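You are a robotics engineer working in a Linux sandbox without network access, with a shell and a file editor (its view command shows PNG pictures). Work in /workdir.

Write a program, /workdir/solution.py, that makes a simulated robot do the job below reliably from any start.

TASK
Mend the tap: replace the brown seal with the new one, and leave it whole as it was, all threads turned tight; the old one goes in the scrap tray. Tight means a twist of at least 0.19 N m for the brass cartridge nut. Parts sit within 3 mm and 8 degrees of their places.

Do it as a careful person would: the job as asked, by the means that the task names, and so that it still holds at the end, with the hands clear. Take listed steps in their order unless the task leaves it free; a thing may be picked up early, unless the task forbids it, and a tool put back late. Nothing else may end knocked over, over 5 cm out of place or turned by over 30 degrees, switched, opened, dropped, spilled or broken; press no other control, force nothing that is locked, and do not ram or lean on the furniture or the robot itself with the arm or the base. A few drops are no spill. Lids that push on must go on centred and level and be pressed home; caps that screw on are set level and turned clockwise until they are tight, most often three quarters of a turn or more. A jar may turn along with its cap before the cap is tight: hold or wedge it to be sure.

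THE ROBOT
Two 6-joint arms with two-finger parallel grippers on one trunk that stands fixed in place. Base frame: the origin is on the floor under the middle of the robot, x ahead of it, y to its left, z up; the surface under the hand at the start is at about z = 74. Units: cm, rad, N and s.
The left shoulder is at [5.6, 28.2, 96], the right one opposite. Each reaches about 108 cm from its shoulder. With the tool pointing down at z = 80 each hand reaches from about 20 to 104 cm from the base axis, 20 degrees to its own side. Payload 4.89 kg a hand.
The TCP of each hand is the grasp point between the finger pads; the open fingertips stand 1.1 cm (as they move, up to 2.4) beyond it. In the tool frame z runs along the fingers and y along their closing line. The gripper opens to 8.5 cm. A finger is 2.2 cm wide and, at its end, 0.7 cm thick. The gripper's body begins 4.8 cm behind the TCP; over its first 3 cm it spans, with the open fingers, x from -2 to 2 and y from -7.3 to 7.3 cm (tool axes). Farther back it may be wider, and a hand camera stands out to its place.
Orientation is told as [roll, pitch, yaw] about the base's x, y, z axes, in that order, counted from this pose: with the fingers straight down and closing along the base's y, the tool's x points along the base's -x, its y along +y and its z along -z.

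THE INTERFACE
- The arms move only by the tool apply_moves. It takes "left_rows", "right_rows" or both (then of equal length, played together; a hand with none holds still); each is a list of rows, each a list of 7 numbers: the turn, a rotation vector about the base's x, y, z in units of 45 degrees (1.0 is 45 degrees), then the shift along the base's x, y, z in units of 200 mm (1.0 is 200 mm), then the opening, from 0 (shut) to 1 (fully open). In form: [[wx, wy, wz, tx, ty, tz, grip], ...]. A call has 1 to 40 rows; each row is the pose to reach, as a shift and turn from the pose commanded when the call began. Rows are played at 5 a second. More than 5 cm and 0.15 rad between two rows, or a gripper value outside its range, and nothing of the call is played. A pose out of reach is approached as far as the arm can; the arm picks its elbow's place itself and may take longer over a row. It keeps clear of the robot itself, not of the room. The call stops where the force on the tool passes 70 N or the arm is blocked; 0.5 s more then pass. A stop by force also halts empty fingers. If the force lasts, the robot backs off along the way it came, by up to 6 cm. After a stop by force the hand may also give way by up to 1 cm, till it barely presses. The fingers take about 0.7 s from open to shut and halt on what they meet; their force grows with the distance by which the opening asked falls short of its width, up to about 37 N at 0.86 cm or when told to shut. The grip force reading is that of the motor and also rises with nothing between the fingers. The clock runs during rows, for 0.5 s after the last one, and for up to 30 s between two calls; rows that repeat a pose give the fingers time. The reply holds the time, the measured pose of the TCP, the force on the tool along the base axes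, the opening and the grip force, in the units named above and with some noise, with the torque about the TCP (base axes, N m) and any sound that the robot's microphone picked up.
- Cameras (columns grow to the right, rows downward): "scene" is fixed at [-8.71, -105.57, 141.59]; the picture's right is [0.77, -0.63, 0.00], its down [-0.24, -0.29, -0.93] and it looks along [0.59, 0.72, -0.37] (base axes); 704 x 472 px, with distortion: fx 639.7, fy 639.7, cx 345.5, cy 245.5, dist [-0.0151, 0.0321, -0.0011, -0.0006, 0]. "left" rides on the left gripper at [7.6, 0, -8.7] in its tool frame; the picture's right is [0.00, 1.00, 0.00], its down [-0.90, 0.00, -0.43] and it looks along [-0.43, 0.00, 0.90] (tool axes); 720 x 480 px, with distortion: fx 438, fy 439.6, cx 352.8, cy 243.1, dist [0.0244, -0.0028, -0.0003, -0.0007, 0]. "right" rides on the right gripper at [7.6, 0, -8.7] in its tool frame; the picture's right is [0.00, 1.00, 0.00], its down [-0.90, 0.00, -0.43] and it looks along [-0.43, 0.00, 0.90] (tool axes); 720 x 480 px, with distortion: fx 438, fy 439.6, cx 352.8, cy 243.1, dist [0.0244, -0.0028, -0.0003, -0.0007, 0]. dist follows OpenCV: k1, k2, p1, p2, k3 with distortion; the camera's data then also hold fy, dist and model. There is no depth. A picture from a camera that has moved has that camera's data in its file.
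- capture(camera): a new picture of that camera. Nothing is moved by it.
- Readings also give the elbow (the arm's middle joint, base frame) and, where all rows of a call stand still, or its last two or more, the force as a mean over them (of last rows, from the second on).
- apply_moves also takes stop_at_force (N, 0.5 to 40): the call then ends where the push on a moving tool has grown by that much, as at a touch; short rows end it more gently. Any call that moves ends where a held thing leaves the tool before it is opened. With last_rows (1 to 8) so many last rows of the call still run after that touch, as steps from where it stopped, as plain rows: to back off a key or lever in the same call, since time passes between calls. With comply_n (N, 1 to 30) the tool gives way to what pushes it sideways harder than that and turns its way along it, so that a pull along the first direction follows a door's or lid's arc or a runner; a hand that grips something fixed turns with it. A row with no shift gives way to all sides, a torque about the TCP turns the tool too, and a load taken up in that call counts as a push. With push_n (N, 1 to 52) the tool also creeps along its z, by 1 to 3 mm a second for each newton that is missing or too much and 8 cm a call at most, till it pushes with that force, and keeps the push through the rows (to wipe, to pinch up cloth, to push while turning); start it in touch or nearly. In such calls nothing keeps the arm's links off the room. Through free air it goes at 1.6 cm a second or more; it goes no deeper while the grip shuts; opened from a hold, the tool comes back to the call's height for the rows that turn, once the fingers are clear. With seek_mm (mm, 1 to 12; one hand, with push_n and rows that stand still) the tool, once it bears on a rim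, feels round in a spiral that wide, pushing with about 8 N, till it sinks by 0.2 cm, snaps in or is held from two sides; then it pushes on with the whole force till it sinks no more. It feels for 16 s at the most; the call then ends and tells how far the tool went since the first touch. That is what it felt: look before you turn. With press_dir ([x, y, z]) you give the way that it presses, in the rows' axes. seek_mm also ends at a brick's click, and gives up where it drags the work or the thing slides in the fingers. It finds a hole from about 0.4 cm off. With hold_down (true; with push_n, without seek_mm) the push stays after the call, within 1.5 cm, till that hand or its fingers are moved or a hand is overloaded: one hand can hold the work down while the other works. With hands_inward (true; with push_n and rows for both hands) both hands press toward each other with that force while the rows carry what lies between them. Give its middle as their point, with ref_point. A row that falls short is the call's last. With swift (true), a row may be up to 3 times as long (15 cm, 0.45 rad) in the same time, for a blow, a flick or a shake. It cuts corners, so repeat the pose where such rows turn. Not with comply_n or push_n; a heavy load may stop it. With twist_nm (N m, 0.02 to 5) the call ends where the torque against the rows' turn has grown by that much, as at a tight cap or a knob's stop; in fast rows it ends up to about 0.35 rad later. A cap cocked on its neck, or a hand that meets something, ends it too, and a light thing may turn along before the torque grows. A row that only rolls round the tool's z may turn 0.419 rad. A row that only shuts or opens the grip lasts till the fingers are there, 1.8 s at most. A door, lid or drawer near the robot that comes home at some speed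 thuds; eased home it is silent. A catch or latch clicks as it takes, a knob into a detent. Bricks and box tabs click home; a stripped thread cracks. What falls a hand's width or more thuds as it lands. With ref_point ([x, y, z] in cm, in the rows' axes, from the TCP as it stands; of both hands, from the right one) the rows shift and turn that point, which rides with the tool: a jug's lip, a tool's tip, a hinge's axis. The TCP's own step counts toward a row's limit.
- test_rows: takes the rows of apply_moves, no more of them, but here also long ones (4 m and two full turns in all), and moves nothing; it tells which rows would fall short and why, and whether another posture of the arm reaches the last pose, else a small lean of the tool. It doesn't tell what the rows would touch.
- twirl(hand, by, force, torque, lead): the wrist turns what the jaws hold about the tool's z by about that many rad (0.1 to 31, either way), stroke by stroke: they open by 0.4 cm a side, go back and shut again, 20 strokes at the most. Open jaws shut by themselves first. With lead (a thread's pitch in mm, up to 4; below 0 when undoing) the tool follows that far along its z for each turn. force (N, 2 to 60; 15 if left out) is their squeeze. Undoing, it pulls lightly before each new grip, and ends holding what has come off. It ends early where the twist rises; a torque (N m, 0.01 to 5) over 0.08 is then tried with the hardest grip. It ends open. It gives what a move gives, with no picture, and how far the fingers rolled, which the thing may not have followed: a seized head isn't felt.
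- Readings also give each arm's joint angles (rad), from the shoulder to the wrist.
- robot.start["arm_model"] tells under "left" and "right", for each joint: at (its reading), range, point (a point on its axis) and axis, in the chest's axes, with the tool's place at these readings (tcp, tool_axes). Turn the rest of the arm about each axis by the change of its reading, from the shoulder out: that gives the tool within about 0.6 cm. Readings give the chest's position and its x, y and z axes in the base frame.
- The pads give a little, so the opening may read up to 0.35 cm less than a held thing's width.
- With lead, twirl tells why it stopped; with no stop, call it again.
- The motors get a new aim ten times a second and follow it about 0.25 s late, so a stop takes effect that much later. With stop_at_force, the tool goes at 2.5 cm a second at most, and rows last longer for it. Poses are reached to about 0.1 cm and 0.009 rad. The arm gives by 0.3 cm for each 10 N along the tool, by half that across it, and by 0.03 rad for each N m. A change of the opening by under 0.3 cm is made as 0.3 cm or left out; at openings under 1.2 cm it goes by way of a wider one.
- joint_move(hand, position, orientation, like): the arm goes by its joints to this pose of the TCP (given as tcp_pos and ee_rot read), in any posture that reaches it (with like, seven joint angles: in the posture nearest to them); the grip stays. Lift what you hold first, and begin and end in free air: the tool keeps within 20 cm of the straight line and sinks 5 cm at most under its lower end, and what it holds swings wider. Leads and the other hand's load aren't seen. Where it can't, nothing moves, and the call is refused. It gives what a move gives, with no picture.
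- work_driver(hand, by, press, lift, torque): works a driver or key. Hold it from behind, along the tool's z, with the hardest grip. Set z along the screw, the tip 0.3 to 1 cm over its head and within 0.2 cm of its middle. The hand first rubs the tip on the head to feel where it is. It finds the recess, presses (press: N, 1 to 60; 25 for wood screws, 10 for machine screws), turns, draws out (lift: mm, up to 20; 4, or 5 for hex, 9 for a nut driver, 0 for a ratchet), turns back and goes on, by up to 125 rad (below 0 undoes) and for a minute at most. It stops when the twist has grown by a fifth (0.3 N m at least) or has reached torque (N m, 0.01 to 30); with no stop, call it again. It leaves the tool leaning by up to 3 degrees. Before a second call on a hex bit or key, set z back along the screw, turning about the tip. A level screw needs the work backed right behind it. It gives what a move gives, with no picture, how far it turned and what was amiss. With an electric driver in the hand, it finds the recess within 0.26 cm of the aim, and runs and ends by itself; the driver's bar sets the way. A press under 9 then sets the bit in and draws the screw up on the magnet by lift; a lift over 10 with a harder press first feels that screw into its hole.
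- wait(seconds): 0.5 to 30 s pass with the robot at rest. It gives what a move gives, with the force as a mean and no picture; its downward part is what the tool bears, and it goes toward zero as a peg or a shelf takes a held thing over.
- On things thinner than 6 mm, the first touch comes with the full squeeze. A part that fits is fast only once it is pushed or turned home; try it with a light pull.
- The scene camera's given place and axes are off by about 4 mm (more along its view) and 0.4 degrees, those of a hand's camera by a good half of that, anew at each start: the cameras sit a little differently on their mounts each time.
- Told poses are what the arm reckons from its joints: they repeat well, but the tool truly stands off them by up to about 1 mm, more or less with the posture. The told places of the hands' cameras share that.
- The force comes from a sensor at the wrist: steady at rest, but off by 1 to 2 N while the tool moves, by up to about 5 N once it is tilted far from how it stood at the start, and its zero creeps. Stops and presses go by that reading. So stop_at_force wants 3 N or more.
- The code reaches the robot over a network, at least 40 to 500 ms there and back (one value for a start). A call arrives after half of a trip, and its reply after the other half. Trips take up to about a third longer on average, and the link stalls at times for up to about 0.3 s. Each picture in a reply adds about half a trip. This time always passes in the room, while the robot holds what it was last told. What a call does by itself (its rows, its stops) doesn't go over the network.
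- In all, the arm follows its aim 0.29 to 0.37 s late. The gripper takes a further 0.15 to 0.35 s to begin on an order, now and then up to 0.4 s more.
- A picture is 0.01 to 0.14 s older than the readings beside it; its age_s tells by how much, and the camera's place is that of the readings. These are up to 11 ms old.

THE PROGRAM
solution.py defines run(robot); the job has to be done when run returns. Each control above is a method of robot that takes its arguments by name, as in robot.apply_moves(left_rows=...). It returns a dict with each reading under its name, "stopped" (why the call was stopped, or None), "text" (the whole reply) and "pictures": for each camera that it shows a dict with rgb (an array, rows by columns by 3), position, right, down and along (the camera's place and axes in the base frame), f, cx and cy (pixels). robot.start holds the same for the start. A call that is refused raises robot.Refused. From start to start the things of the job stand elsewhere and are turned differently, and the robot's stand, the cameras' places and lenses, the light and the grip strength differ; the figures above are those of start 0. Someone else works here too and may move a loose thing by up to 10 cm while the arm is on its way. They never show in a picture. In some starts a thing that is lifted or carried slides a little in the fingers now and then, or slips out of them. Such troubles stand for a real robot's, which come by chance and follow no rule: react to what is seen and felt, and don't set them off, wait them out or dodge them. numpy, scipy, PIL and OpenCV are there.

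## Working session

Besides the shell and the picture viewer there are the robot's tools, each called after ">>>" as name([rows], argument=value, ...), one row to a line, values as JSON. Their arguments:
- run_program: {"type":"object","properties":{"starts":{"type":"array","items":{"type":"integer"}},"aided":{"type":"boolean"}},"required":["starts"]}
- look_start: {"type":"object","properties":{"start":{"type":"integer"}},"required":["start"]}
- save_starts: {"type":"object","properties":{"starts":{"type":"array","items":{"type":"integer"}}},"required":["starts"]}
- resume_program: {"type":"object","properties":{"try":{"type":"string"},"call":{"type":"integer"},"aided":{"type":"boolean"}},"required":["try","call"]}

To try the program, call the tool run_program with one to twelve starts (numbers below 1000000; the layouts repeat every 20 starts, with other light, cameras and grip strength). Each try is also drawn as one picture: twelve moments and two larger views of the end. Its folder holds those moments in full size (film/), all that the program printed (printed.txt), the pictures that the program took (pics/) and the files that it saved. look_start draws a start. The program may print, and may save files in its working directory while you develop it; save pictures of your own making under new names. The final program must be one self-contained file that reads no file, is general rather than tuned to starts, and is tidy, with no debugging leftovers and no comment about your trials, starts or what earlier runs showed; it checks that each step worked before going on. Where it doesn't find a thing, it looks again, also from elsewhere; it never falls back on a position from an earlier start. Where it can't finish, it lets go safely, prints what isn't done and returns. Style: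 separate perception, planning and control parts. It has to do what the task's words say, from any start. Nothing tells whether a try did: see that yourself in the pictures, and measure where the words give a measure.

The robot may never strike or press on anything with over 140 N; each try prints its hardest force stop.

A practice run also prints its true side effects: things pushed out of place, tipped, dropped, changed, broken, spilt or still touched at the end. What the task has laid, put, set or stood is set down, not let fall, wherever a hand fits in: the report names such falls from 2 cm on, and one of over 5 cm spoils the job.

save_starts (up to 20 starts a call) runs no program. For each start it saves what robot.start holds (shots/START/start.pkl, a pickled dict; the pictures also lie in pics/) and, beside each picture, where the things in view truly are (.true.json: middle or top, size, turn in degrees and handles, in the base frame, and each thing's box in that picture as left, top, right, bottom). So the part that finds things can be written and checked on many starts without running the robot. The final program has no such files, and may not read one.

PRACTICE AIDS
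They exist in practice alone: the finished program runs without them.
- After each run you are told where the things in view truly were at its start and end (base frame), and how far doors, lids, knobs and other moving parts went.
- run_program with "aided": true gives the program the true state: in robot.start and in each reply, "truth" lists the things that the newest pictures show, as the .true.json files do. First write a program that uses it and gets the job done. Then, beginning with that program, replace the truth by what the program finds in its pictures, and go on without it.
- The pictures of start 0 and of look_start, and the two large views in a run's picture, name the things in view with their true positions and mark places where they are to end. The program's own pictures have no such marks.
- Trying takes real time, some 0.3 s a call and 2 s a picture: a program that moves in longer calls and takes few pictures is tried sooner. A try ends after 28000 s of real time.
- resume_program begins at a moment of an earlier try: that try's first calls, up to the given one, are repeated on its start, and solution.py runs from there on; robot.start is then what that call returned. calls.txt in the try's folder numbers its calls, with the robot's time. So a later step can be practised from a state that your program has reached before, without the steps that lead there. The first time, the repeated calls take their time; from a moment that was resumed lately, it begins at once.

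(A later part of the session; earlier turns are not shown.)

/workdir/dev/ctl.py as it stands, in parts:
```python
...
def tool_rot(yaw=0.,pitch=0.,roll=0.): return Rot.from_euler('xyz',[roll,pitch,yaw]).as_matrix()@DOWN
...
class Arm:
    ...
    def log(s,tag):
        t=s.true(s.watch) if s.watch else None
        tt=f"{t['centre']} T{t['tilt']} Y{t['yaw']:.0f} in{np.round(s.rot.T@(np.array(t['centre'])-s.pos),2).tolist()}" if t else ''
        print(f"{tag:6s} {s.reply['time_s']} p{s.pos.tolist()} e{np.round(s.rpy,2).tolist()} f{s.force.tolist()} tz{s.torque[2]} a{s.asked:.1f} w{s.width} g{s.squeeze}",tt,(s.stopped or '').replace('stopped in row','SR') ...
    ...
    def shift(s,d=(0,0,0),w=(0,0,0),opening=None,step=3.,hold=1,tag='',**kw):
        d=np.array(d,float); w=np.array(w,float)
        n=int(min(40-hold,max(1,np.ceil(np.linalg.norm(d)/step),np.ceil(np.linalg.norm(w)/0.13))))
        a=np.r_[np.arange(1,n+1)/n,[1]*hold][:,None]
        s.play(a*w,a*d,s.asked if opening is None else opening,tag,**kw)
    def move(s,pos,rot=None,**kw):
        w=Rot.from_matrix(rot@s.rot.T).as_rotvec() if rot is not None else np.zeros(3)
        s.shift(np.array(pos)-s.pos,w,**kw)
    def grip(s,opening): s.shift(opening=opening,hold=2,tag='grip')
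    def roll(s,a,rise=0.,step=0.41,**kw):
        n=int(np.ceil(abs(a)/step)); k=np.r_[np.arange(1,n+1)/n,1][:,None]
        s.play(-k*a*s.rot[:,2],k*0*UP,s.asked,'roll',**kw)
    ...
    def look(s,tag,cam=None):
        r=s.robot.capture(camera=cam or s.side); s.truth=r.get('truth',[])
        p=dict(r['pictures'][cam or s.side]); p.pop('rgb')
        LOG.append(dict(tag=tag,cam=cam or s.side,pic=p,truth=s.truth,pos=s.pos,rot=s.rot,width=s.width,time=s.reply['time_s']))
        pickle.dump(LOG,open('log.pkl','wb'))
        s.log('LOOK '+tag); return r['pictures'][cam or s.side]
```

>>> run_program(starts=[3,7], aided=true)

```text
start 3: the program ran to its end; ended at 249 s after 138 calls; force stops 0; side effects: none; picture: runs/023_start3/film.png
truly, at the start (base frame, cm): new seal middle [53.5, -27.1, 75.7], turned -123.0 degrees; chrome spout middle [60.0, 2.6, 81.0], turned -140.0 degrees; white bearing ring middle [63.0, -1.0, 83.2], turned -90.0 degrees; chrome dome middle [63.0, -1.0, 85.4], turned -90.0 degrees; tap lever middle [59.7, -1.0, 88.7], turned -90.0 degrees; brown seal middle [63.0, -1.0, 79.0], turned -90.0 degrees; scrap tray top [66.0, 29.0, 74.4], turned -90.0 degrees; seal rest middle [53.5, -27.1, 74.7], turned -123.0 degrees; scrap tray middle [66.0, 29.0, 75.2], turned -90.0 degrees; tap leaflet middle [88.0, -25.1, 87.3], turned -80.0 degrees
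truly, at the end (base frame, cm): new seal middle [53.5, -27.1, 75.7], turned -123.0 degrees; chrome spout middle [33.1, 15.6, 75.7], turned -140.0 degrees; white bearing ring middle [48.0, -0.9, 74.3], turned -90.0 degrees; chrome dome middle [48.1, 23.0, 75.8], turned -90.0 degrees; blue cartridge middle [63.0, -1.0, 86.0], turned -90.0 degrees; brass cartridge nut middle [48.0, 11.0, 75.5], turned -36.0 degrees; tap lever middle [32.7, -1.1, 75.3], turned -90.0 degrees; brown seal middle [63.0, -1.0, 78.9], turned -90.0 degrees; scrap tray top [66.0, 29.0, 74.4], turned -90.0 degrees; seal rest middle [53.5, -27.1, 74.7], turned -123.0 degrees; tap leaflet middle [88.0, -25.1, 87.3], turned -80.0 degrees; scrap tray middle [66.0, 29.0, 75.2], turned -90.0 degrees; flow meter middle [56.2, 55.9, 79.3], turned -90.0 degrees; flow meter middle [56.2, 62.5, 79.3], turned -90.0 degrees; flow meter middle [56.2, 69.1, 79.3], turned -90.0 degrees; brass air vent middle [62.6, 55.9, 79.1], turned -90.0 degrees
94, 83.47] e[0.0, 0.0, -0.87] f[-0.6, -0.1, 0.9] tz0.01 a4.5 w4.48 g0.1 [60.0, 2.5, 81.0] T1 Y-140 in[-0.49, -0.12, 2.47]  
grip   225.3 p[59.78, 2.93, 83.47] e[0.0, -0.0, -0.87] f[-0.1, -0.7, 0.8] tz-0.01 a0.0 w2.59 g36.6 [60.0, 2.6, 81.0] T1 Y-140 in[-0.39, -0.05, 2.47]  
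LOOK spout gripped 225.3 p[59.78, 2.93, 83.47] e[0.0, -0.0, -0.87] f[-0.1, -0.7, 0.8] tz-0.01 a0.0 w2.59 g36.6 [60.0, 2.6, 81.0] T1 Y-140 in[-0.39, -0.05, 2.47]  
       229.2 p[59.73, 2.92, 95.0] e[0.0, -0.0, -0.87] f[-0.7, -0.5, -2.7] tz-0.05 a0.0 w2.59 g37.3 [60.0, 2.6, 92.5] T1 Y-140 in[-0.41, -0.0, 2.5]  
LOOK spout lifted 229.2 p[59.73, 2.92, 95.0] e[0.0, -0.0, -0.87] f[-0.7, -0.5, -2.7] tz-0.05 a0.0 w2.59 g37.3 [60.0, 2.6, 92.5] T1 Y-140 in[-0.41, -0.0, 2.5]  
       232.7 p[32.83, 15.92, 94.99] e[0.0, -0.0, -0.87] f[0.7, -1.0, -2.2] tz-0.04 a0.0 w2.59 g36.0 [33.1, 15.6, 92.5] T1 Y-140 in[-0.41, 0.0, 2.49]  
       234.8 p[32.78, 15.93, 80.78] e[0.0, -0.0, -0.87] f[0.5, -0.4, -2.0] tz-0.02 a0.0 w2.59 g37.0 [33.1, 15.6, 78.3] T1 Y-140 in[-0.45, 0.03, 2.48]  
LOOK spout over table 234.8 p[32.78, 15.93, 80.78] e[0.0, -0.0, -0.87] f[0.5, -0.4, -2.0] tz-0.02 a0.0 w2.59 g37.0 [33.1, 15.6, 78.3] T1 Y-140 in[-0.45, 0.03, 2.48]  
down   238.6 p[32.8, 15.95, 78.19] e[0.0, -0.0, -0.87] f[0.0, -0.8, -2.1] tz-0.03 a0.0 w2.59 g36.5 [33.1, 15.6, 75.7] T1 Y-140 in[-0.46, 0.01, 2.49] SR 13  force on the tool changed by as much as was 
grip   240.5 p[32.81, 15.95, 78.2] e[0.0, -0.0, -0.87] f[0.2, -0.6, 0.4] tz-0.01 a4.5 w4.54 g0.1 [33.1, 15.6, 75.7] T1 Y-140 in[-0.45, -0.0, 2.5]  
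       242.2 p[32.79, 15.92, 86.2] e[0.0, -0.0, -0.87] f[-0.2, -0.9, 0.2] tz-0.06 a4.5 w4.54 g0.0 [33.1, 15.6, 75.7] T1 Y-140 in[-0.42, 0.03, 10.5]  
LOOK spout parked near 242.2 p[32.79, 15.92, 86.2] e[0.0, -0.0, -0.87] f[-0.2, -0.9, 0.2] tz-0.06 a4.5 w4.54 g0.0 [33.1, 15.6, 75.7] T1 Y-140 in[-0.42, 0.03, 10.5]  
       244.3 p[32.8, 15.92, 94.97] e[0.0, -0.0, -0.87] f[-0.2, -0.3, -0.1] tz-0.05 a4.5 w4.54 g0.1 [33.1, 15.6, 75.7] T1 Y-140 in[-0.4, 0.02, 19.27]  
LOOK spout parked 244.3 p[32.8, 15.92, 94.97] e[0.0, -0.0, -0.87] f[-0.2, -0.3, -0.1] tz-0.05 a4.5 w4.54 g0.1 [33.1, 15.6, 75.7] T1 Y-140 in[-0.4, 0.02, 19.27]  
       248.2 p[63.01, -0.86, 100.01] e[0.0, 0.01, 0.0] f[-0.5, -0.1, 0.3] tz-0.02 a7.0 w7.04 g0.1 [63.0, -1.0, 78.9] T0 Y-90 in[-0.14, -0.2, 21.11]  
LOOK column 248.2 p[63.01, -0.86, 100.01] e[0.0, 0.01, 0.0] f[-0.5, -0.1, 0.3] tz-0.02 a7.0 w7.04 g0.1 [63.0, -1.0, 78.9] T0 Y-90 in[-0.14, -0.2, 21.11]

start 7: the program ran to its end; ended at 264 s after 138 calls; force stops 0; side effects: none; picture: runs/023_start7/film.png
truly, at the start (base frame, cm): new seal middle [61.0, -12.2, 75.7], turned -58.0 degrees; chrome spout middle [65.0, 12.6, 81.0], turned -140.0 degrees; white bearing ring middle [68.0, 9.0, 83.2], turned -90.0 degrees; chrome dome middle [68.0, 9.0, 85.4], turned -90.0 degrees; tap lever middle [64.7, 9.0, 88.7], turned -90.0 degrees; brown seal middle [68.0, 9.0, 79.0], turned -90.0 degrees; scrap tray top [71.0, 39.0, 74.4], turned -90.0 degrees; scrap tray middle [71.0, 39.0, 75.2], turned -90.0 degrees; flow meter middle [61.2, 65.9, 79.3], turned -90.0 degrees; brass air vent middle [67.6, 65.9, 79.1], turned -90.0 degrees; seal rest middle [61.0, -12.2, 74.7], turned -58.0 degrees
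truly, at the end (base frame, cm): new seal middle [61.0, -12.2, 75.7], turned -58.0 degrees; chrome spout middle [64.9, 12.4, 81.0], turned -138.0 degrees; white bearing ring middle [53.0, 9.0, 74.3], turned -90.0 degrees; chrome dome middle [53.0, 33.0, 75.8], turned -88.0 degrees; blue cartridge middle [68.0, 9.0, 86.0], turned -90.0 degrees; brass cartridge nut middle [53.1, 21.1, 75.5], turned -36.0 degrees; tap lever middle [37.7, 9.1, 75.3], turned -90.0 degrees; brown seal middle [68.0, 9.0, 79.0], turned -90.0 degrees; scrap tray top [71.0, 39.0, 74.4], turned -90.0 degrees; seal rest middle [61.0, -12.2, 74.7], turned -58.0 degrees; tap leaflet middle [92.1, -9.8, 87.3], turned -100.0 degrees; scrap tray middle [71.0, 39.0, 75.2], turned -90.0 degrees; flow meter middle [61.2, 65.9, 79.3], turned -90.0 degrees
, 0.2] tz0.02 a4.5 w4.49 g0.0 [65.0, 12.5, 81.0] T1 Y-140 in[-0.46, -0.04, 2.51]  
grip   239.1 p[64.73, 12.88, 83.52] e[0.0, -0.0, -0.87] f[0.4, 0.6, 0.1] tz0.0 a0.0 w2.59 g33.0 [65.0, 12.6, 81.0] T1 Y-140 in[-0.38, 0.02, 2.52]  
LOOK spout gripped 239.1 p[64.73, 12.88, 83.52] e[0.0, -0.0, -0.87] f[0.4, 0.6, 0.1] tz0.0 a0.0 w2.59 g33.0 [65.0, 12.6, 81.0] T1 Y-140 in[-0.38, 0.02, 2.52]  
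       241.8 p[64.76, 12.89, 89.77] e[0.0, -0.0, -0.87] f[0.4, 0.5, -0.5] tz-0.01 a0.0 w0.0 g25.6 [64.9, 12.4, 81.0] T1 Y-138 in[-0.45, -0.24, 8.77] SR 7  held thing left the tool; the commanded pose 
LOOK spout lifted 241.8 p[64.76, 12.89, 89.77] e[0.0, -0.0, -0.87] f[0.4, 0.5, -0.5] tz-0.01 a0.0 w0.0 g25.6 [64.9, 12.4, 81.0] T1 Y-138 in[-0.45, -0.24, 8.77] SR 7  held thing left the tool; the commanded pose 
       245.5 p[37.76, 25.81, 89.75] e[0.0, -0.0, -0.87] f[0.6, 0.4, -0.2] tz0.0 a0.0 w0.0 g25.6 [64.9, 12.4, 81.0] T1 Y-138 in[-27.71, 12.11, 8.86]  
       247.4 p[37.73, 25.85, 80.82] e[0.0, 0.0, -0.87] f[0.4, 0.6, 0.2] tz0.01 a0.0 w0.0 g25.6 [64.9, 12.4, 81.0] T1 Y-138 in[-27.79, 12.12, -0.32]  
LOOK spout over table 247.4 p[37.73, 25.85, 80.82] e[0.0, 0.0, -0.87] f[0.4, 0.6, 0.2] tz0.01 a0.0 w0.0 g25.6 [64.9, 12.4, 81.0] T1 Y-138 in[-27.79, 12.12, -0.32]  
down   251.9 p[37.72, 25.86, 77.3] e[0.0, 0.0, -0.87] f[0.5, 0.7, 0.2] tz0.01 a0.0 w0.0 g25.9 [64.9, 12.4, 81.0] T1 Y-138 in[-27.78, 12.12, -3.84]  
grip   254.4 p[37.72, 25.86, 77.32] e[0.0, 0.0, -0.87] f[0.4, 0.8, 0.2] tz0.01 a4.5 w4.51 g0.1 [64.9, 12.4, 81.0] T1 Y-138 in[-27.78, 12.12, -3.82]  
       256.2 p[37.72, 25.86, 85.33] e[0.0, 0.0, -0.87] f[0.5, 0.6, -0.6] tz0.0 a4.5 w4.51 g0.1 [64.9, 12.4, 81.0] T1 Y-138 in[-27.82, 12.12, 4.19]  
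LOOK spout parked near 256.2 p[37.72, 25.86, 85.33] e[0.0, 0.0, -0.87] f[0.5, 0.6, -0.6] tz0.0 a4.5 w4.51 g0.1 [64.9, 12.4, 81.0] T1 Y-138 in[-27.82, 12.12, 4.19]  
       258.8 p[37.72, 25.86, 94.96] e[-0.0, -0.0, -0.88] f[0.5, 0.8, -0.3] tz-0.02 a4.5 w4.51 g0.1 [64.9, 12.4, 81.0] T1 Y-138 in[-27.65, 12.37, 14.05]  
LOOK spout parked 258.8 p[37.72, 25.86, 94.96] e[-0.0, -0.0, -0.88] f[0.5, 0.8, -0.3] tz-0.02 a4.5 w4.51 g0.1 [64.9, 12.4, 81.0] T1 Y-138 in[-27.65, 12.37, 14.05]  
       262.9 p[67.95, 9.07, 100.01] e[0.0, 0.0, -0.0] f[0.5, 0.5, -0.1] tz-0.01 a7.0 w7.0 g0.1 [68.0, 9.0, 79.0] T1 Y-90 in[-0.11, -0.07, 21.01]  
LOOK column 262.9 p[67.95, 9.07, 100.01] e[0.0, 0.0, -0.0] f[0.5, 0.5, -0.1] tz-0.01 a7.0 w7.0 g0.1 [68.0, 9.0, 79.0] T1 Y-90 in[-0.11, -0.07, 21.01]
```

```bash
cd /workdir; grep -v "^LOOK" runs/023_start7/printed.txt | cut -c1-175 | sed -e 's/^  */ /' | awk 'NR<38 || NR>72'; ls runs/023_start7
```

```text
 3.6 p[37.96, 58.0, 115.04] e[0.0, 0.0, 0.0] f[0.2, 0.2, 0.1] tz-0.01 a8.5 w8.52 g0.0   
 6.2 p[59.98, -3.0, 107.99] e[0.0, 0.0, 0.0] f[0.3, 0.1, 0.3] tz0.0 a8.5 w8.52 g0.1   
 9.8 p[59.94, 22.91, 107.95] e[0.0, -0.0, 0.0] f[0.1, -0.1, 0.1] tz-0.01 a8.5 w8.52 g0.0   
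 12.7 p[68.08, 9.1, 100.07] e[-0.0, 0.0, 0.0] f[0.1, 0.5, 0.1] tz0.01 a8.5 w8.52 g0.1   
 14.9 p[67.99, 8.96, 95.01] e[0.0, -0.0, 0.0] f[0.2, 0.3, 0.3] tz0.01 a6.5 w6.53 g0.0 [64.7, 9.0, 88.7] T0 Y-90 in[3.3, 0.04, 6.3]  
 16.8 p[67.99, 8.97, 93.0] e[0.0, -0.0, 0.0] f[0.1, 0.5, 0.2] tz0.01 a6.5 w6.53 g0.1 [64.7, 9.0, 88.7] T0 Y-90 in[3.3, 0.03, 4.29]  
 19.5 p[67.98, 9.03, 89.99] e[0.0, -0.0, 0.0] f[0.3, 0.0, 0.2] tz0.0 a6.5 w6.53 g0.0 [64.7, 9.0, 88.7] T0 Y-90 in[3.28, -0.03, 1.28]  
grip   21.7 p[67.98, 9.01, 90.0] e[-0.0, 0.0, 0.0] f[0.2, 0.2, 0.3] tz-0.01 a0.0 w4.39 g32.8 [64.7, 9.0, 88.7] T0 Y-90 in[3.28, -0.01, 1.3]  
 24.8 p[68.03, 9.04, 91.99] e[-0.0, 0.0, 0.0] f[0.6, 0.5, -1.8] tz-0.02 a0.0 w4.39 g33.1 [64.7, 9.0, 90.7] T0 Y-90 in[3.33, -0.04, 1.29]  heard: pop
 26.2 p[68.05, 9.04, 94.94] e[-0.0, 0.0, 0.0] f[0.4, 0.5, -1.7] tz0.0 a0.0 w4.39 g32.5 [64.8, 9.0, 93.7] T0 Y-90 in[3.25, -0.04, 1.24]  
 30.0 p[40.98, 9.01, 94.94] e[-0.0, 0.0, 0.0] f[0.5, 0.5, -1.5] tz0.0 a0.0 w4.39 g32.5 [37.7, 9.0, 93.7] T0 Y-90 in[3.28, -0.01, 1.24]  
 32.4 p[41.0, 9.05, 79.15] e[0.0, 0.0, 0.0] f[-0.1, 0.6, -1.2] tz0.01 a0.0 w4.39 g32.4 [37.7, 9.1, 77.9] T0 Y-90 in[3.29, 0.04, 1.26]  
down   36.3 p[40.99, 9.04, 76.56] e[0.0, 0.0, 0.0] f[0.4, 0.5, 0.1] tz0.0 a0.0 w4.39 g32.4 [37.7, 9.0, 75.3] T0 Y-90 in[3.28, -0.05, 1.27] SR 13  force on the tool changed by 
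grip   38.5 p[40.99, 9.04, 76.56] e[0.0, 0.0, 0.0] f[0.4, 0.6, 0.2] tz0.0 a6.5 w6.53 g0.0 [37.7, 9.1, 75.3] T0 Y-90 in[3.28, 0.05, 1.27]  
 40.3 p[40.97, 9.05, 84.55] e[0.0, 0.0, 0.0] f[0.3, 0.4, -0.2] tz0.0 a6.5 w6.53 g0.0 [37.7, 9.1, 75.3] T0 Y-90 in[3.23, 0.0, 9.26]  
 42.8 p[41.02, 8.94, 95.06] e[-0.0, -0.0, 0.0] f[0.3, 0.2, -0.2] tz-0.01 a6.5 w6.53 g0.0 [37.7, 9.1, 75.3] T0 Y-90 in[3.36, 0.2, 19.75]  
 46.4 p[67.98, 9.01, 94.99] e[-0.0, 0.0, 0.0] f[0.0, 0.4, 0.1] tz0.0 a7.5 w7.51 g0.0 [68.0, 9.0, 85.4] T0 Y-90 in[-0.02, 0.01, 9.59]  
 48.5 p[67.98, 9.0, 89.56] e[-0.0, -0.0, 0.0] f[0.3, -0.2, 0.0] tz-0.01 a7.5 w7.51 g0.1 [68.0, 9.0, 85.4] T0 Y-90 in[-0.01, 0.01, 4.16]  
 51.1 p[68.0, 9.0, 86.47] e[0.01, 0.0, 0.0] f[0.2, 0.4, 0.3] tz0.0 a7.5 w7.51 g0.1 [68.0, 9.0, 85.4] T0 Y-90 in[-0.0, -0.01, 1.07]  
grip   54.0 p[68.0, 9.0, 86.49] e[0.0, 0.0, 0.0] f[0.2, 0.4, 0.4] tz0.01 a0.0 w5.59 g32.6 [68.0, 9.0, 85.4] T0 Y-90 in[-0.0, -0.01, 1.09]  
 57.0 p[67.99, 9.01, 95.04] e[0.0, 0.0, 0.0] f[0.1, 0.2, -0.9] tz-0.02 a0.0 w5.59 g32.1 [68.0, 9.0, 94.0] T0 Y-88 in[-0.01, -0.02, 1.04]  
 60.6 p[53.07, 32.96, 95.06] e[0.0, 0.0, 0.0] f[0.5, 0.1, -0.5] tz-0.01 a0.0 w5.59 g33.4 [53.1, 32.9, 94.0] T0 Y-88 in[-0.03, -0.06, 1.06]  
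 63.1 p[52.95, 33.05, 79.5] e[-0.01, -0.0, 0.0] f[0.5, 0.2, -0.4] tz0.01 a0.0 w5.59 g33.1 [53.0, 33.0, 78.4] T1 Y-88 in[-0.05, -0.04, 1.1]  
down   67.0 p[52.93, 33.03, 76.94] e[-0.0, -0.0, 0.0] f[0.3, 0.4, 1.2] tz0.0 a0.0 w5.59 g32.7 [53.0, 33.0, 75.8] T1 Y-88 in[-0.07, -0.02, 1.14] SR 13  force on the tool change
grip   69.0 p[52.92, 33.02, 76.94] e[-0.01, 0.0, 0.0] f[0.3, 0.3, 0.1] tz-0.01 a7.5 w7.48 g0.0 [53.0, 33.0, 75.8] T0 Y-88 in[-0.08, -0.01, 1.14]  
 70.9 p[52.96, 33.06, 84.9] e[-0.01, -0.0, 0.0] f[0.8, 0.3, -0.8] tz-0.01 a7.5 w7.48 g0.0 [53.0, 33.0, 75.8] T0 Y-88 in[-0.02, -0.01, 9.1]  
 73.4 p[52.98, 32.96, 95.01] e[0.0, 0.0, 0.0] f[0.2, 0.8, -0.4] tz-0.01 a7.5 w7.48 g0.1 [53.0, 33.0, 75.8] T0 Y-88 in[-0.08, 0.0, 19.21]  
 77.2 p[68.04, 8.95, 95.01] e[0.0, 0.0, 0.0] f[0.2, 0.6, 0.1] tz-0.01 a6.5 w6.48 g0.1 [68.0, 9.0, 85.0] T0 Y-90 in[0.01, 0.03, 10.01]  
 79.3 p[67.99, 9.07, 89.49] e[-0.0, -0.01, 0.0] f[0.4, 0.4, 0.5] tz0.0 a6.5 w6.48 g0.0 [68.0, 9.0, 85.0] T0 Y-90 in[0.03, -0.05, 4.49]  
 81.7 p[68.02, 8.99, 86.49] e[0.0, 0.0, 0.0] f[0.3, 0.1, 0.0] tz0.01 a6.5 w6.48 g0.0 [68.0, 9.0, 85.0] T0 Y-90 in[0.02, 0.01, 1.49]  
grip   83.9 p[68.02, 9.03, 86.51] e[0.0, 0.0, 0.0] f[0.4, 0.2, -0.1] tz0.01 a0.0 w4.92 g32.8 [68.0, 9.0, 85.0] T0 Y-90 in[0.02, -0.04, 1.51]  
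grip   86.2 p[68.02, 9.02, 86.51] e[0.0, 0.0, 0.0] f[0.4, 0.1, 0.0] tz0.01 a6.2 w6.24 g0.1 [68.0, 9.0, 85.0] T0 Y-90 in[0.02, -0.03, 1.51]  
roll   88.2 p[68.0, 9.01, 86.52] e[-0.0, 0.0, -1.57] f[0.5, 0.5, 0.0] tz0.0 a6.2 w6.24 g0.0 [68.0, 9.0, 85.0] T0 Y-90 in[-0.01, 0.01, 1.52]  
grip   90.7 p[67.95, 9.0, 86.52] e[-0.0, 0.0, -1.57] f[0.5, 0.3, 0.0] tz0.0 a0.0 w4.92 g32.2 [68.0, 9.0, 85.0] T0 Y-90 in[-0.0, 0.06, 1.52]  
grip   92.8 p[67.95, 9.0, 86.52] e[-0.0, 0.0, -1.57] f[0.3, 0.4, -0.4] tz0.0 a6.2 w6.24 g0.1 [68.0, 9.0, 85.0] T0 Y-90 in[-0.0, 0.06, 1.52]  
AXIS [67.95  9.03]
roll   94.4 p[67.93, 8.99, 86.5] e[-0.01, 0.0, -2.37] f[0.7, 0.3, -0.4] tz0.0 a6.2 w6.24 g0.1 [68.0, 9.0, 85.0] T0 Y-90 in[0.05, 0.05, 1.5]  
 176.6 p[67.94, 8.99, 87.15] e[-0.0, 0.01, -2.37] f[0.8, 0.8, 0.0] tz0.0 a0.0 w4.92 g32.7 [68.0, 9.0, 85.6] T0 Y-172 in[0.04, 0.04, 1.55]  
roll   179.0 p[67.92, 8.98, 87.22] e[0.01, -0.0, 0.0] f[0.4, 0.8, -0.3] tz0.0 a0.0 w4.92 g32.8 [68.0, 9.0, 85.7] T1 Y-36 in[-0.08, 0.01, 1.52]  
turned 26.079
 181.2 p[67.96, 8.98, 88.27] e[0.01, -0.0, 0.0] f[0.4, 0.6, -1.2] tz-0.01 a0.0 w4.92 g32.4 [68.0, 9.0, 86.7] T1 Y-36 in[-0.04, 0.01, 1.57]  
 183.5 p[67.98, 9.01, 94.92] e[0.01, -0.0, 0.0] f[0.4, 0.7, -1.7] tz0.0 a0.0 w4.92 g32.8 [68.0, 9.0, 93.4] T1 Y-36 in[-0.02, -0.02, 1.52]  
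 186.6 p[52.86, 21.03, 94.87] e[-0.0, -0.01, 0.0] f[0.7, 0.8, -1.4] tz0.01 a0.0 w4.92 g32.8 [52.9, 21.0, 93.4] T1 Y-36 in[-0.03, -0.03, 1.47]  
 189.0 p[53.02, 21.03, 79.59] e[0.0, 0.0, 0.0] f[0.6, 0.6, -1.2] tz0.01 a0.0 w4.92 g32.5 [53.0, 21.0, 78.1] T0 Y-36 in[0.02, -0.03, 1.49]  
down   192.8 p[53.03, 21.07, 77.06] e[0.0, 0.0, 0.0] f[0.4, 0.4, 0.6] tz0.0 a0.0 w4.92 g32.4 [53.1, 21.1, 75.5] T0 Y-36 in[-0.07, 0.03, 1.56] SR 13  force on the tool changed 
grip   194.9 p[53.03, 21.07, 77.06] e[0.0, 0.0, 0.0] f[0.4, 0.7, 0.1] tz0.0 a6.5 w6.53 g0.0 [53.1, 21.1, 75.5] T0 Y-36 in[-0.07, 0.03, 1.56]  
 196.7 p[52.93, 21.01, 85.12] e[0.0, 0.0, 0.0] f[0.7, 0.7, -0.3] tz-0.01 a6.5 w6.53 g0.0 [53.1, 21.1, 75.5] T0 Y-36 in[-0.17, 0.06, 9.62]  
 199.3 p[52.98, 21.03, 94.97] e[0.0, 0.0, 0.0] f[0.9, 0.6, -0.8] tz-0.01 a6.5 w6.53 g0.2 [53.1, 21.1, 75.5] T0 Y-36 in[-0.12, 0.01, 19.47]  
 202.4 p[67.94, 9.02, 94.96] e[-0.0, -0.0, 0.0] f[0.6, 0.7, -0.3] tz-0.01 a7.0 w7.0 g0.1 [68.0, 9.0, 83.2] T1 Y-90 in[-0.05, 0.03, 11.76]  
 204.8 p[67.99, 9.09, 87.92] e[0.0, 0.0, 0.0] f[0.8, 0.7, 0.1] tz0.01 a7.0 w7.0 g0.0 [68.0, 9.0, 83.2] T1 Y-90 in[-0.03, -0.09, 4.72]  
 207.2 p[67.93, 8.98, 85.0] e[0.0, 0.0, 0.0] f[0.5, 0.7, -0.1] tz0.01 a7.0 w7.0 g0.0 [68.0, 9.0, 83.2] T1 Y-90 in[-0.08, 0.02, 1.8]  
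grip   209.5 p[67.94, 8.98, 85.03] e[0.0, 0.0, 0.0] f[0.5, 0.8, 0.0] tz0.01 a0.0 w5.21 g33.0 [68.0, 9.0, 83.2] T1 Y-90 in[-0.06, 0.02, 1.83]  
 213.2 p[67.95, 8.97, 95.0] e[0.0, 0.0, 0.0] f[0.3, 0.7, -0.5] tz-0.01 a0.0 w5.21 g32.5 [67.9, 9.0, 93.1] T1 Y-90 in[0.05, 0.03, 1.9]  
 216.2 p[52.96, 9.08, 94.95] e[0.0, 0.0, 0.0] f[0.7, 0.6, -0.7] tz0.0 a0.0 w5.21 g33.0 [53.0, 9.1, 93.1] T1 Y-90 in[-0.04, 0.02, 1.85]  
 218.5 p[52.96, 8.99, 78.71] e[-0.01, -0.0, 0.0] f[0.2, 0.6, -0.4] tz0.0 a0.0 w5.21 g32.5 [53.0, 9.0, 76.8] T1 Y-90 in[-0.04, 0.02, 1.91]  
down   222.3 p[52.97, 9.05, 76.27] e[-0.01, -0.0, 0.0] f[0.6, 0.8, 0.5] tz0.0 a0.0 w5.21 g32.7 [53.0, 9.0, 74.4] T1 Y-90 in[-0.03, -0.04, 1.87] SR 12  force on the tool change
grip   224.3 p[52.97, 9.04, 76.27] e[-0.01, -0.0, 0.0] f[0.5, 0.7, 0.0] tz0.01 a7.0 w7.08 g0.1 [53.0, 9.0, 74.3] T0 Y-90 in[-0.03, -0.03, 1.97]  
 226.2 p[52.98, 9.02, 84.31] e[-0.01, -0.0, 0.0] f[0.7, 0.6, -0.6] tz-0.01 a7.0 w7.08 g0.1 [53.0, 9.0, 74.3] T0 Y-90 in[0.0, 0.05, 10.01]  
 228.7 p[52.94, 9.04, 94.95] e[0.0, 0.0, 0.0] f[0.9, 0.5, -0.5] tz-0.02 a7.0 w7.08 g0.1 [53.0, 9.0, 74.3] T0 Y-90 in[-0.1, -0.08, 20.65]  
 231.9 p[64.72, 12.81, 95.0] e[-0.0, 0.0, -0.87] f[0.0, 0.4, -0.4] tz-0.01 a4.5 w4.49 g0.0 [65.0, 12.5, 81.0] T1 Y-140 in[-0.42, 0.04, 14.0]  
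 234.3 p[64.72, 12.87, 86.57] e[0.0, -0.0, -0.88] f[0.4, 0.6, 0.1] tz0.01 a4.5 w4.49 g0.0 [65.0, 12.5, 81.0] T1 Y-140 in[-0.45, -0.03, 5.57]  
 236.9 p[64.73, 12.88, 83.51] e[0.0, -0.0, -0.87] f[0.5, 0.5, 0.2] tz0.02 a4.5 w4.49 g0.0 [65.0, 12.5, 81.0] T1 Y-140 in[-0.46, -0.04, 2.51]  
grip   239.1 p[64.73, 12.88, 83.52] e[0.0, -0.0, -0.87] f[0.4, 0.6, 0.1] tz0.0 a0.0 w2.59 g33.0 [65.0, 12.6, 81.0] T1 Y-140 in[-0.38, 0.02, 2.52]  
 241.8 p[64.76, 12.89, 89.77] e[0.0, -0.0, -0.87] f[0.4, 0.5, -0.5] tz-0.01 a0.0 w0.0 g25.6 [64.9, 12.4, 81.0] T1 Y-138 in[-0.45, -0.24, 8.77] SR 7  held thing left the 
 245.5 p[37.76, 25.81, 89.75] e[0.0, -0.0, -0.87] f[0.6, 0.4, -0.2] tz0.0 a0.0 w0.0 g25.6 [64.9, 12.4, 81.0] T1 Y-138 in[-27.71, 12.11, 8.86]  
 247.4 p[37.73, 25.85, 80.82] e[0.0, 0.0, -0.87] f[0.4, 0.6, 0.2] tz0.01 a0.0 w0.0 g25.6 [64.9, 12.4, 81.0] T1 Y-138 in[-27.79, 12.12, -0.32]  
down   251.9 p[37.72, 25.86, 77.3] e[0.0, 0.0, -0.87] f[0.5, 0.7, 0.2] tz0.01 a0.0 w0.0 g25.9 [64.9, 12.4, 81.0] T1 Y-138 in[-27.78, 12.12, -3.84]  
grip   254.4 p[37.72, 25.86, 77.32] e[0.0, 0.0, -0.87] f[0.4, 0.8, 0.2] tz0.01 a4.5 w4.51 g0.1 [64.9, 12.4, 81.0] T1 Y-138 in[-27.78, 12.12, -3.82]  
 256.2 p[37.72, 25.86, 85.33] e[0.0, 0.0, -0.87] f[0.5, 0.6, -0.6] tz0.0 a4.5 w4.51 g0.1 [64.9, 12.4, 81.0] T1 Y-138 in[-27.82, 12.12, 4.19]  
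 258.8 p[37.72, 25.86, 94.96] e[-0.0, -0.0, -0.88] f[0.5, 0.8, -0.3] tz-0.02 a4.5 w4.51 g0.1 [64.9, 12.4, 81.0] T1 Y-138 in[-27.65, 12.37, 14.05]  
 262.9 p[67.95, 9.07, 100.01] e[0.0, 0.0, -0.0] f[0.5, 0.5, -0.1] tz-0.01 a7.0 w7.0 g0.1 [68.0, 9.0, 79.0] T1 Y-90 in[-0.11, -0.07, 21.01]  
calls.txt
film
film.png
log.pkl
pics
printed.txt
solution.py
```

```bash
cd /workdir; cat > dev/m.py <<'EOF'
import sys,glob,os,pickle,re
from PIL import Image, ImageDraw
# usage: m.py run_dir_prefix cols scale regex|a:b
ds=sorted(glob.glob(f'/workdir/runs/{sys.argv[1]}*'))
cols=int(sys.argv[2]); sc=float(sys.argv[3]); sel=sys.argv[4] if len(sys.argv)>4 else '.'
items=[]
for d in ds:
    fs=[f for f in sorted(glob.glob(d+'/pics/*.png'),key=lambda f:int(os.path.basename(f).split('_')[0])) if not os.path.basename(f).startswith('000')]
    L=pickle.load(open(d+'/log.pkl','rb')) if os.path.exists(d+'/log.pkl') else [dict(tag='')]*len(fs)
    fs=fs[-len(L):]
    it=[(f,os.path.basename(d)+' '+os.path.basename(f)[:-4]+' '+l['tag']) for f,l in zip(fs,L)]
    if re.fullmatch(r'-?\d*:-?\d*',sel):
        a,b=sel.split(':'); it=it[int(a or 0):int(b) if b else None]
    else: it=[i for i in it if re.search(sel,i[1])]
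    items+=it
w,h=int(720*sc),int(480*sc)
W=Image.new('RGB',(w*cols,h*((len(items)+cols-1)//cols)))
for i,(f,t) in enumerate(items):
    im=Image.open(f).convert('RGB')
    if 'scene' not in f: im=im.rotate(180)
    im=im.resize((w,h),Image.LANCZOS); ImageDraw.Draw(im).text((4,h-14),t,fill=(255,255,0))
    W.paste(im,((i%cols)*w,(i//cols)*h))
W.save('/workdir/pics/a.png'); print(len(items),W.size)
EOF
python3 dev/m.py 023_start3 4 0.55 'lifted|parked|gripped'
```

```text
19 (1584, 1320)
```

View /workdir/pics/a.png

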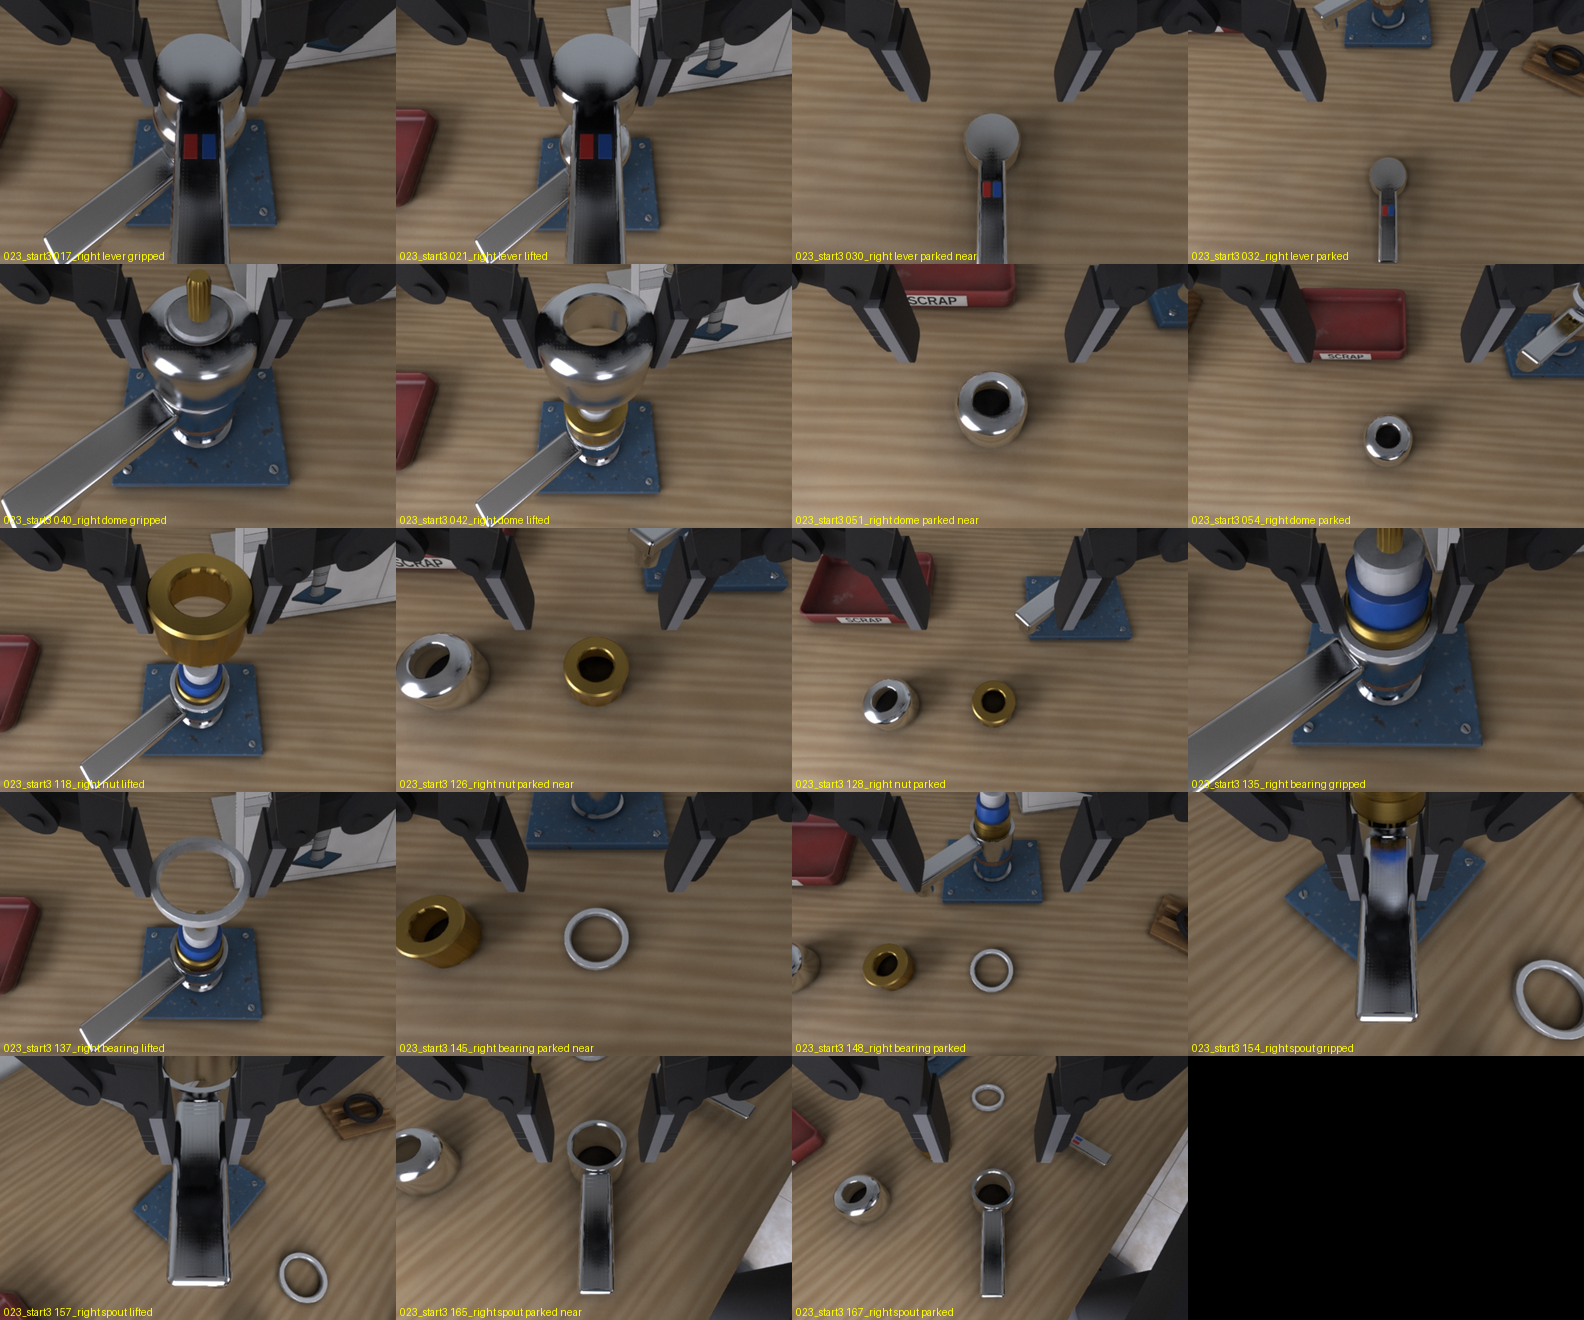

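```bash
cd /workdir; cp dev/e.py dev/strip.py; cat > dev/e.py <<'EOF'
def at(pt,rot,off): return np.array(pt)-rot@np.array(off)
def run(robot):
    R=Arm(robot,'right'); L=Arm(robot,'left')
    tap=np.array([62.98,-0.92])
    R.watch='brown'
    rot=tool_rot(-np.pi/2,1.0); off=[0.6,0,0.6]
    R.roll(-np.pi/2)
    R.move(at([*tap,95],rot,off),rot,opening=7.5); print(R.reply['text']); R.look('above')
    R.move(at([*tap,90],rot,off),rot); R.look('90')
    R.move(at([*tap,78.95],rot,off),rot,step=0.5,stop_at_force=5); R.look('79'); R.look('scene','scene')
    R.grip(3.2); R.look('gripped')
    R.shift([0,0,8],step=0.5,stop_at_force=8); R.look('87')
    for k in range(6): R.shift([0,0,0.5],step=0.25)
    R.look('90'); R.shift([0,0,3]); R.look('93')
    R.move(at([tap[0]+3,tap[1]+30,93],rot,off),rot); R.look('tray')
    R.move(at([tap[0]+3,tap[1]+30,79],rot,off),rot); R.look('tray low')
    R.shift([0,0,-5],step=0.3,stop_at_force=4); R.look('tray down');  R.look('scene','scene')
    R.grip(6.3); R.shift([0,0,8]); R.look('tray after')
EOF
cat dev/ctl.py dev/e.py > solution.py
```

```text
(no output)
```

>>> resume_program(try="023_start3", call=138, aided=true)

```text
start 3: the program ran to its end; ended at 294 s after 31 calls; force stops 0; side effects: tap old seal was dropped, not set down; picture: runs/024_start3/film.png
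truly, at the start (base frame, cm): new seal middle [53.5, -27.1, 75.7], turned -123.0 degrees; chrome spout middle [60.0, 2.6, 81.0], turned -140.0 degrees; white bearing ring middle [63.0, -1.0, 83.2], turned -90.0 degrees; chrome dome middle [63.0, -1.0, 85.4], turned -90.0 degrees; tap lever middle [59.7, -1.0, 88.7], turned -90.0 degrees; brown seal middle [63.0, -1.0, 79.0], turned -90.0 degrees; scrap tray top [66.0, 29.0, 74.4], turned -90.0 degrees; seal rest middle [53.5, -27.1, 74.7], turned -123.0 degrees; scrap tray middle [66.0, 29.0, 75.2], turned -90.0 degrees; tap leaflet middle [88.0, -25.1, 87.3], turned -80.0 degrees
truly, at the end (base frame, cm): new seal middle [53.5, -27.1, 75.7], turned -123.0 degrees; chrome spout middle [33.1, 15.6, 75.7], turned -140.0 degrees; white bearing ring middle [48.0, -0.9, 74.3], turned -90.0 degrees; chrome dome middle [48.1, 23.0, 75.8], turned -90.0 degrees; blue cartridge middle [63.1, -0.9, 86.1], turned -90.0 degrees; brass cartridge nut middle [48.0, 11.0, 75.5], turned -36.0 degrees; tap lever middle [32.7, -1.1, 75.3], turned -90.0 degrees; brown seal middle [66.4, 28.9, 74.7], turned -90.0 degrees; scrap tray top [66.0, 29.0, 74.4], turned -90.0 degrees; scrap tray middle [66.0, 29.0, 75.2], turned -90.0 degrees; brass air vent middle [62.6, 55.9, 79.1], turned -90.0 degrees; flow meter middle [56.2, 55.9, 79.3], turned -90.0 degrees; dial thermometer middle [69.2, 58.5, 77.8], turned -90.0 degrees; brass air vent middle [62.6, 62.5, 79.1], turned -90.0 degrees; flow meter middle [56.2, 62.5, 79.3], turned -90.0 degrees; manifold leaflet middle [90.9, 57.0, 87.3], turned -90.0 degrees
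0, 0.69]  
       279.2 p[63.0, -1.76, 89.82] e[-0.0, 1.0, -1.57] f[-1.3, 0.5, 2.0] tz-0.22 a3.2 w5.06 g37.4 [63.0, -1.3, 89.2] T1 Y-90 in[-0.27, 0.0, 0.72]  
LOOK 90 279.2 p[63.0, -1.76, 89.82] e[-0.0, 1.0, -1.57] f[-1.3, 0.5, 2.0] tz-0.22 a3.2 w5.06 g37.4 [63.0, -1.3, 89.2] T1 Y-90 in[-0.27, 0.0, 0.72]  
       280.6 p[62.99, -1.77, 92.73] e[-0.0, 0.99, -1.57] f[-0.9, 0.2, 1.8] tz-0.18 a3.2 w3.33 g2.9 [63.0, -1.2, 91.5] T1 Y-90 in[-0.72, 0.01, 1.15] SR 2  held thing left the tool; the commanded pose 
LOOK 93 280.6 p[62.99, -1.77, 92.73] e[-0.0, 0.99, -1.57] f[-0.9, 0.2, 1.8] tz-0.18 a3.2 w3.33 g2.9 [63.0, -1.2, 91.6] T1 Y-90 in[-0.64, 0.01, 1.09] SR 2  held thing left the tool; the commanded pose 
       284.3 p[65.97, 28.26, 92.8] e[-0.01, 1.0, -1.58] f[-0.7, -0.4, 2.6] tz-0.17 a3.2 w3.33 g3.2 [66.0, 28.8, 91.6] T1 Y-90 in[-0.71, 0.03, 1.11]  
LOOK tray 284.3 p[65.97, 28.26, 92.8] e[-0.01, 1.0, -1.58] f[-0.7, -0.4, 2.6] tz-0.17 a3.2 w3.33 g3.2 [66.0, 28.8, 91.6] T1 Y-90 in[-0.71, 0.03, 1.11]  
       286.3 p[66.02, 28.29, 86.15] e[0.0, 1.01, -1.57] f[-2.4, -0.3, 2.1] tz-0.35 a3.2 w3.33 g3.0 [66.1, 28.9, 85.0] T0 Y-90 in[-0.65, 0.08, 1.13] SR 5  arm was blocked (forearm on something outsid 
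LOOK tray low 286.3 p[66.02, 28.29, 86.15] e[0.0, 1.01, -1.57] f[-2.4, -0.3, 2.1] tz-0.35 a3.2 w3.33 g3.0 [66.1, 28.9, 85.0] T0 Y-90 in[-0.65, 0.08, 1.13] SR 5  arm was blocked (forearm on something outsid 
       288.8 p[66.34, 28.47, 86.62] e[0.04, 1.02, -1.54] f[-0.9, -0.3, 1.5] tz-0.17 a3.2 w3.33 g3.0 [66.4, 29.0, 85.4] T1 Y-90 in[-0.76, 0.03, 1.09] SR 7  arm was blocked (forearm on something outsid 
LOOK tray down 288.8 p[66.34, 28.47, 86.62] e[0.04, 1.02, -1.54] f[-0.9, -0.3, 1.5] tz-0.17 a3.2 w3.33 g3.0 [66.4, 29.0, 85.4] T1 Y-90 in[-0.76, 0.03, 1.09] SR 7  arm was blocked (forearm on something outsid 
LOOK scene 288.8 p[66.34, 28.47, 86.62] e[0.04, 1.02, -1.54] f[-0.9, -0.3, 1.5] tz-0.17 a3.2 w3.33 g3.0 [66.4, 29.0, 85.4] T1 Y-90 in[-0.76, 0.03, 1.09] SR 7  arm was blocked (forearm on something outsid 
grip   291.4 p[66.37, 28.46, 86.5] e[0.03, 1.01, -1.55] f[-1.0, -0.3, 1.4] tz-0.19 a6.3 w6.34 g0.1 [66.4, 28.9, 74.7] T0 Y-90 in[-9.79, -0.16, 6.61]  
       293.1 p[66.38, 28.45, 94.31] e[0.03, 1.01, -1.55] f[-1.1, 0.6, 2.2] tz-0.21 a6.3 w6.34 g0.0 [66.4, 28.9, 74.7] T0 Y-90 in[-16.39, -0.27, 10.77]  
LOOK tray after 293.1 p[66.38, 28.45, 94.31] e[0.03, 1.01, -1.55] f[-1.1, 0.6, 2.2] tz-0.21 a6.3 w6.34 g0.0 [66.4, 28.9, 74.7] T0 Y-90 in[-16.39, -0.27, 10.77]
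```

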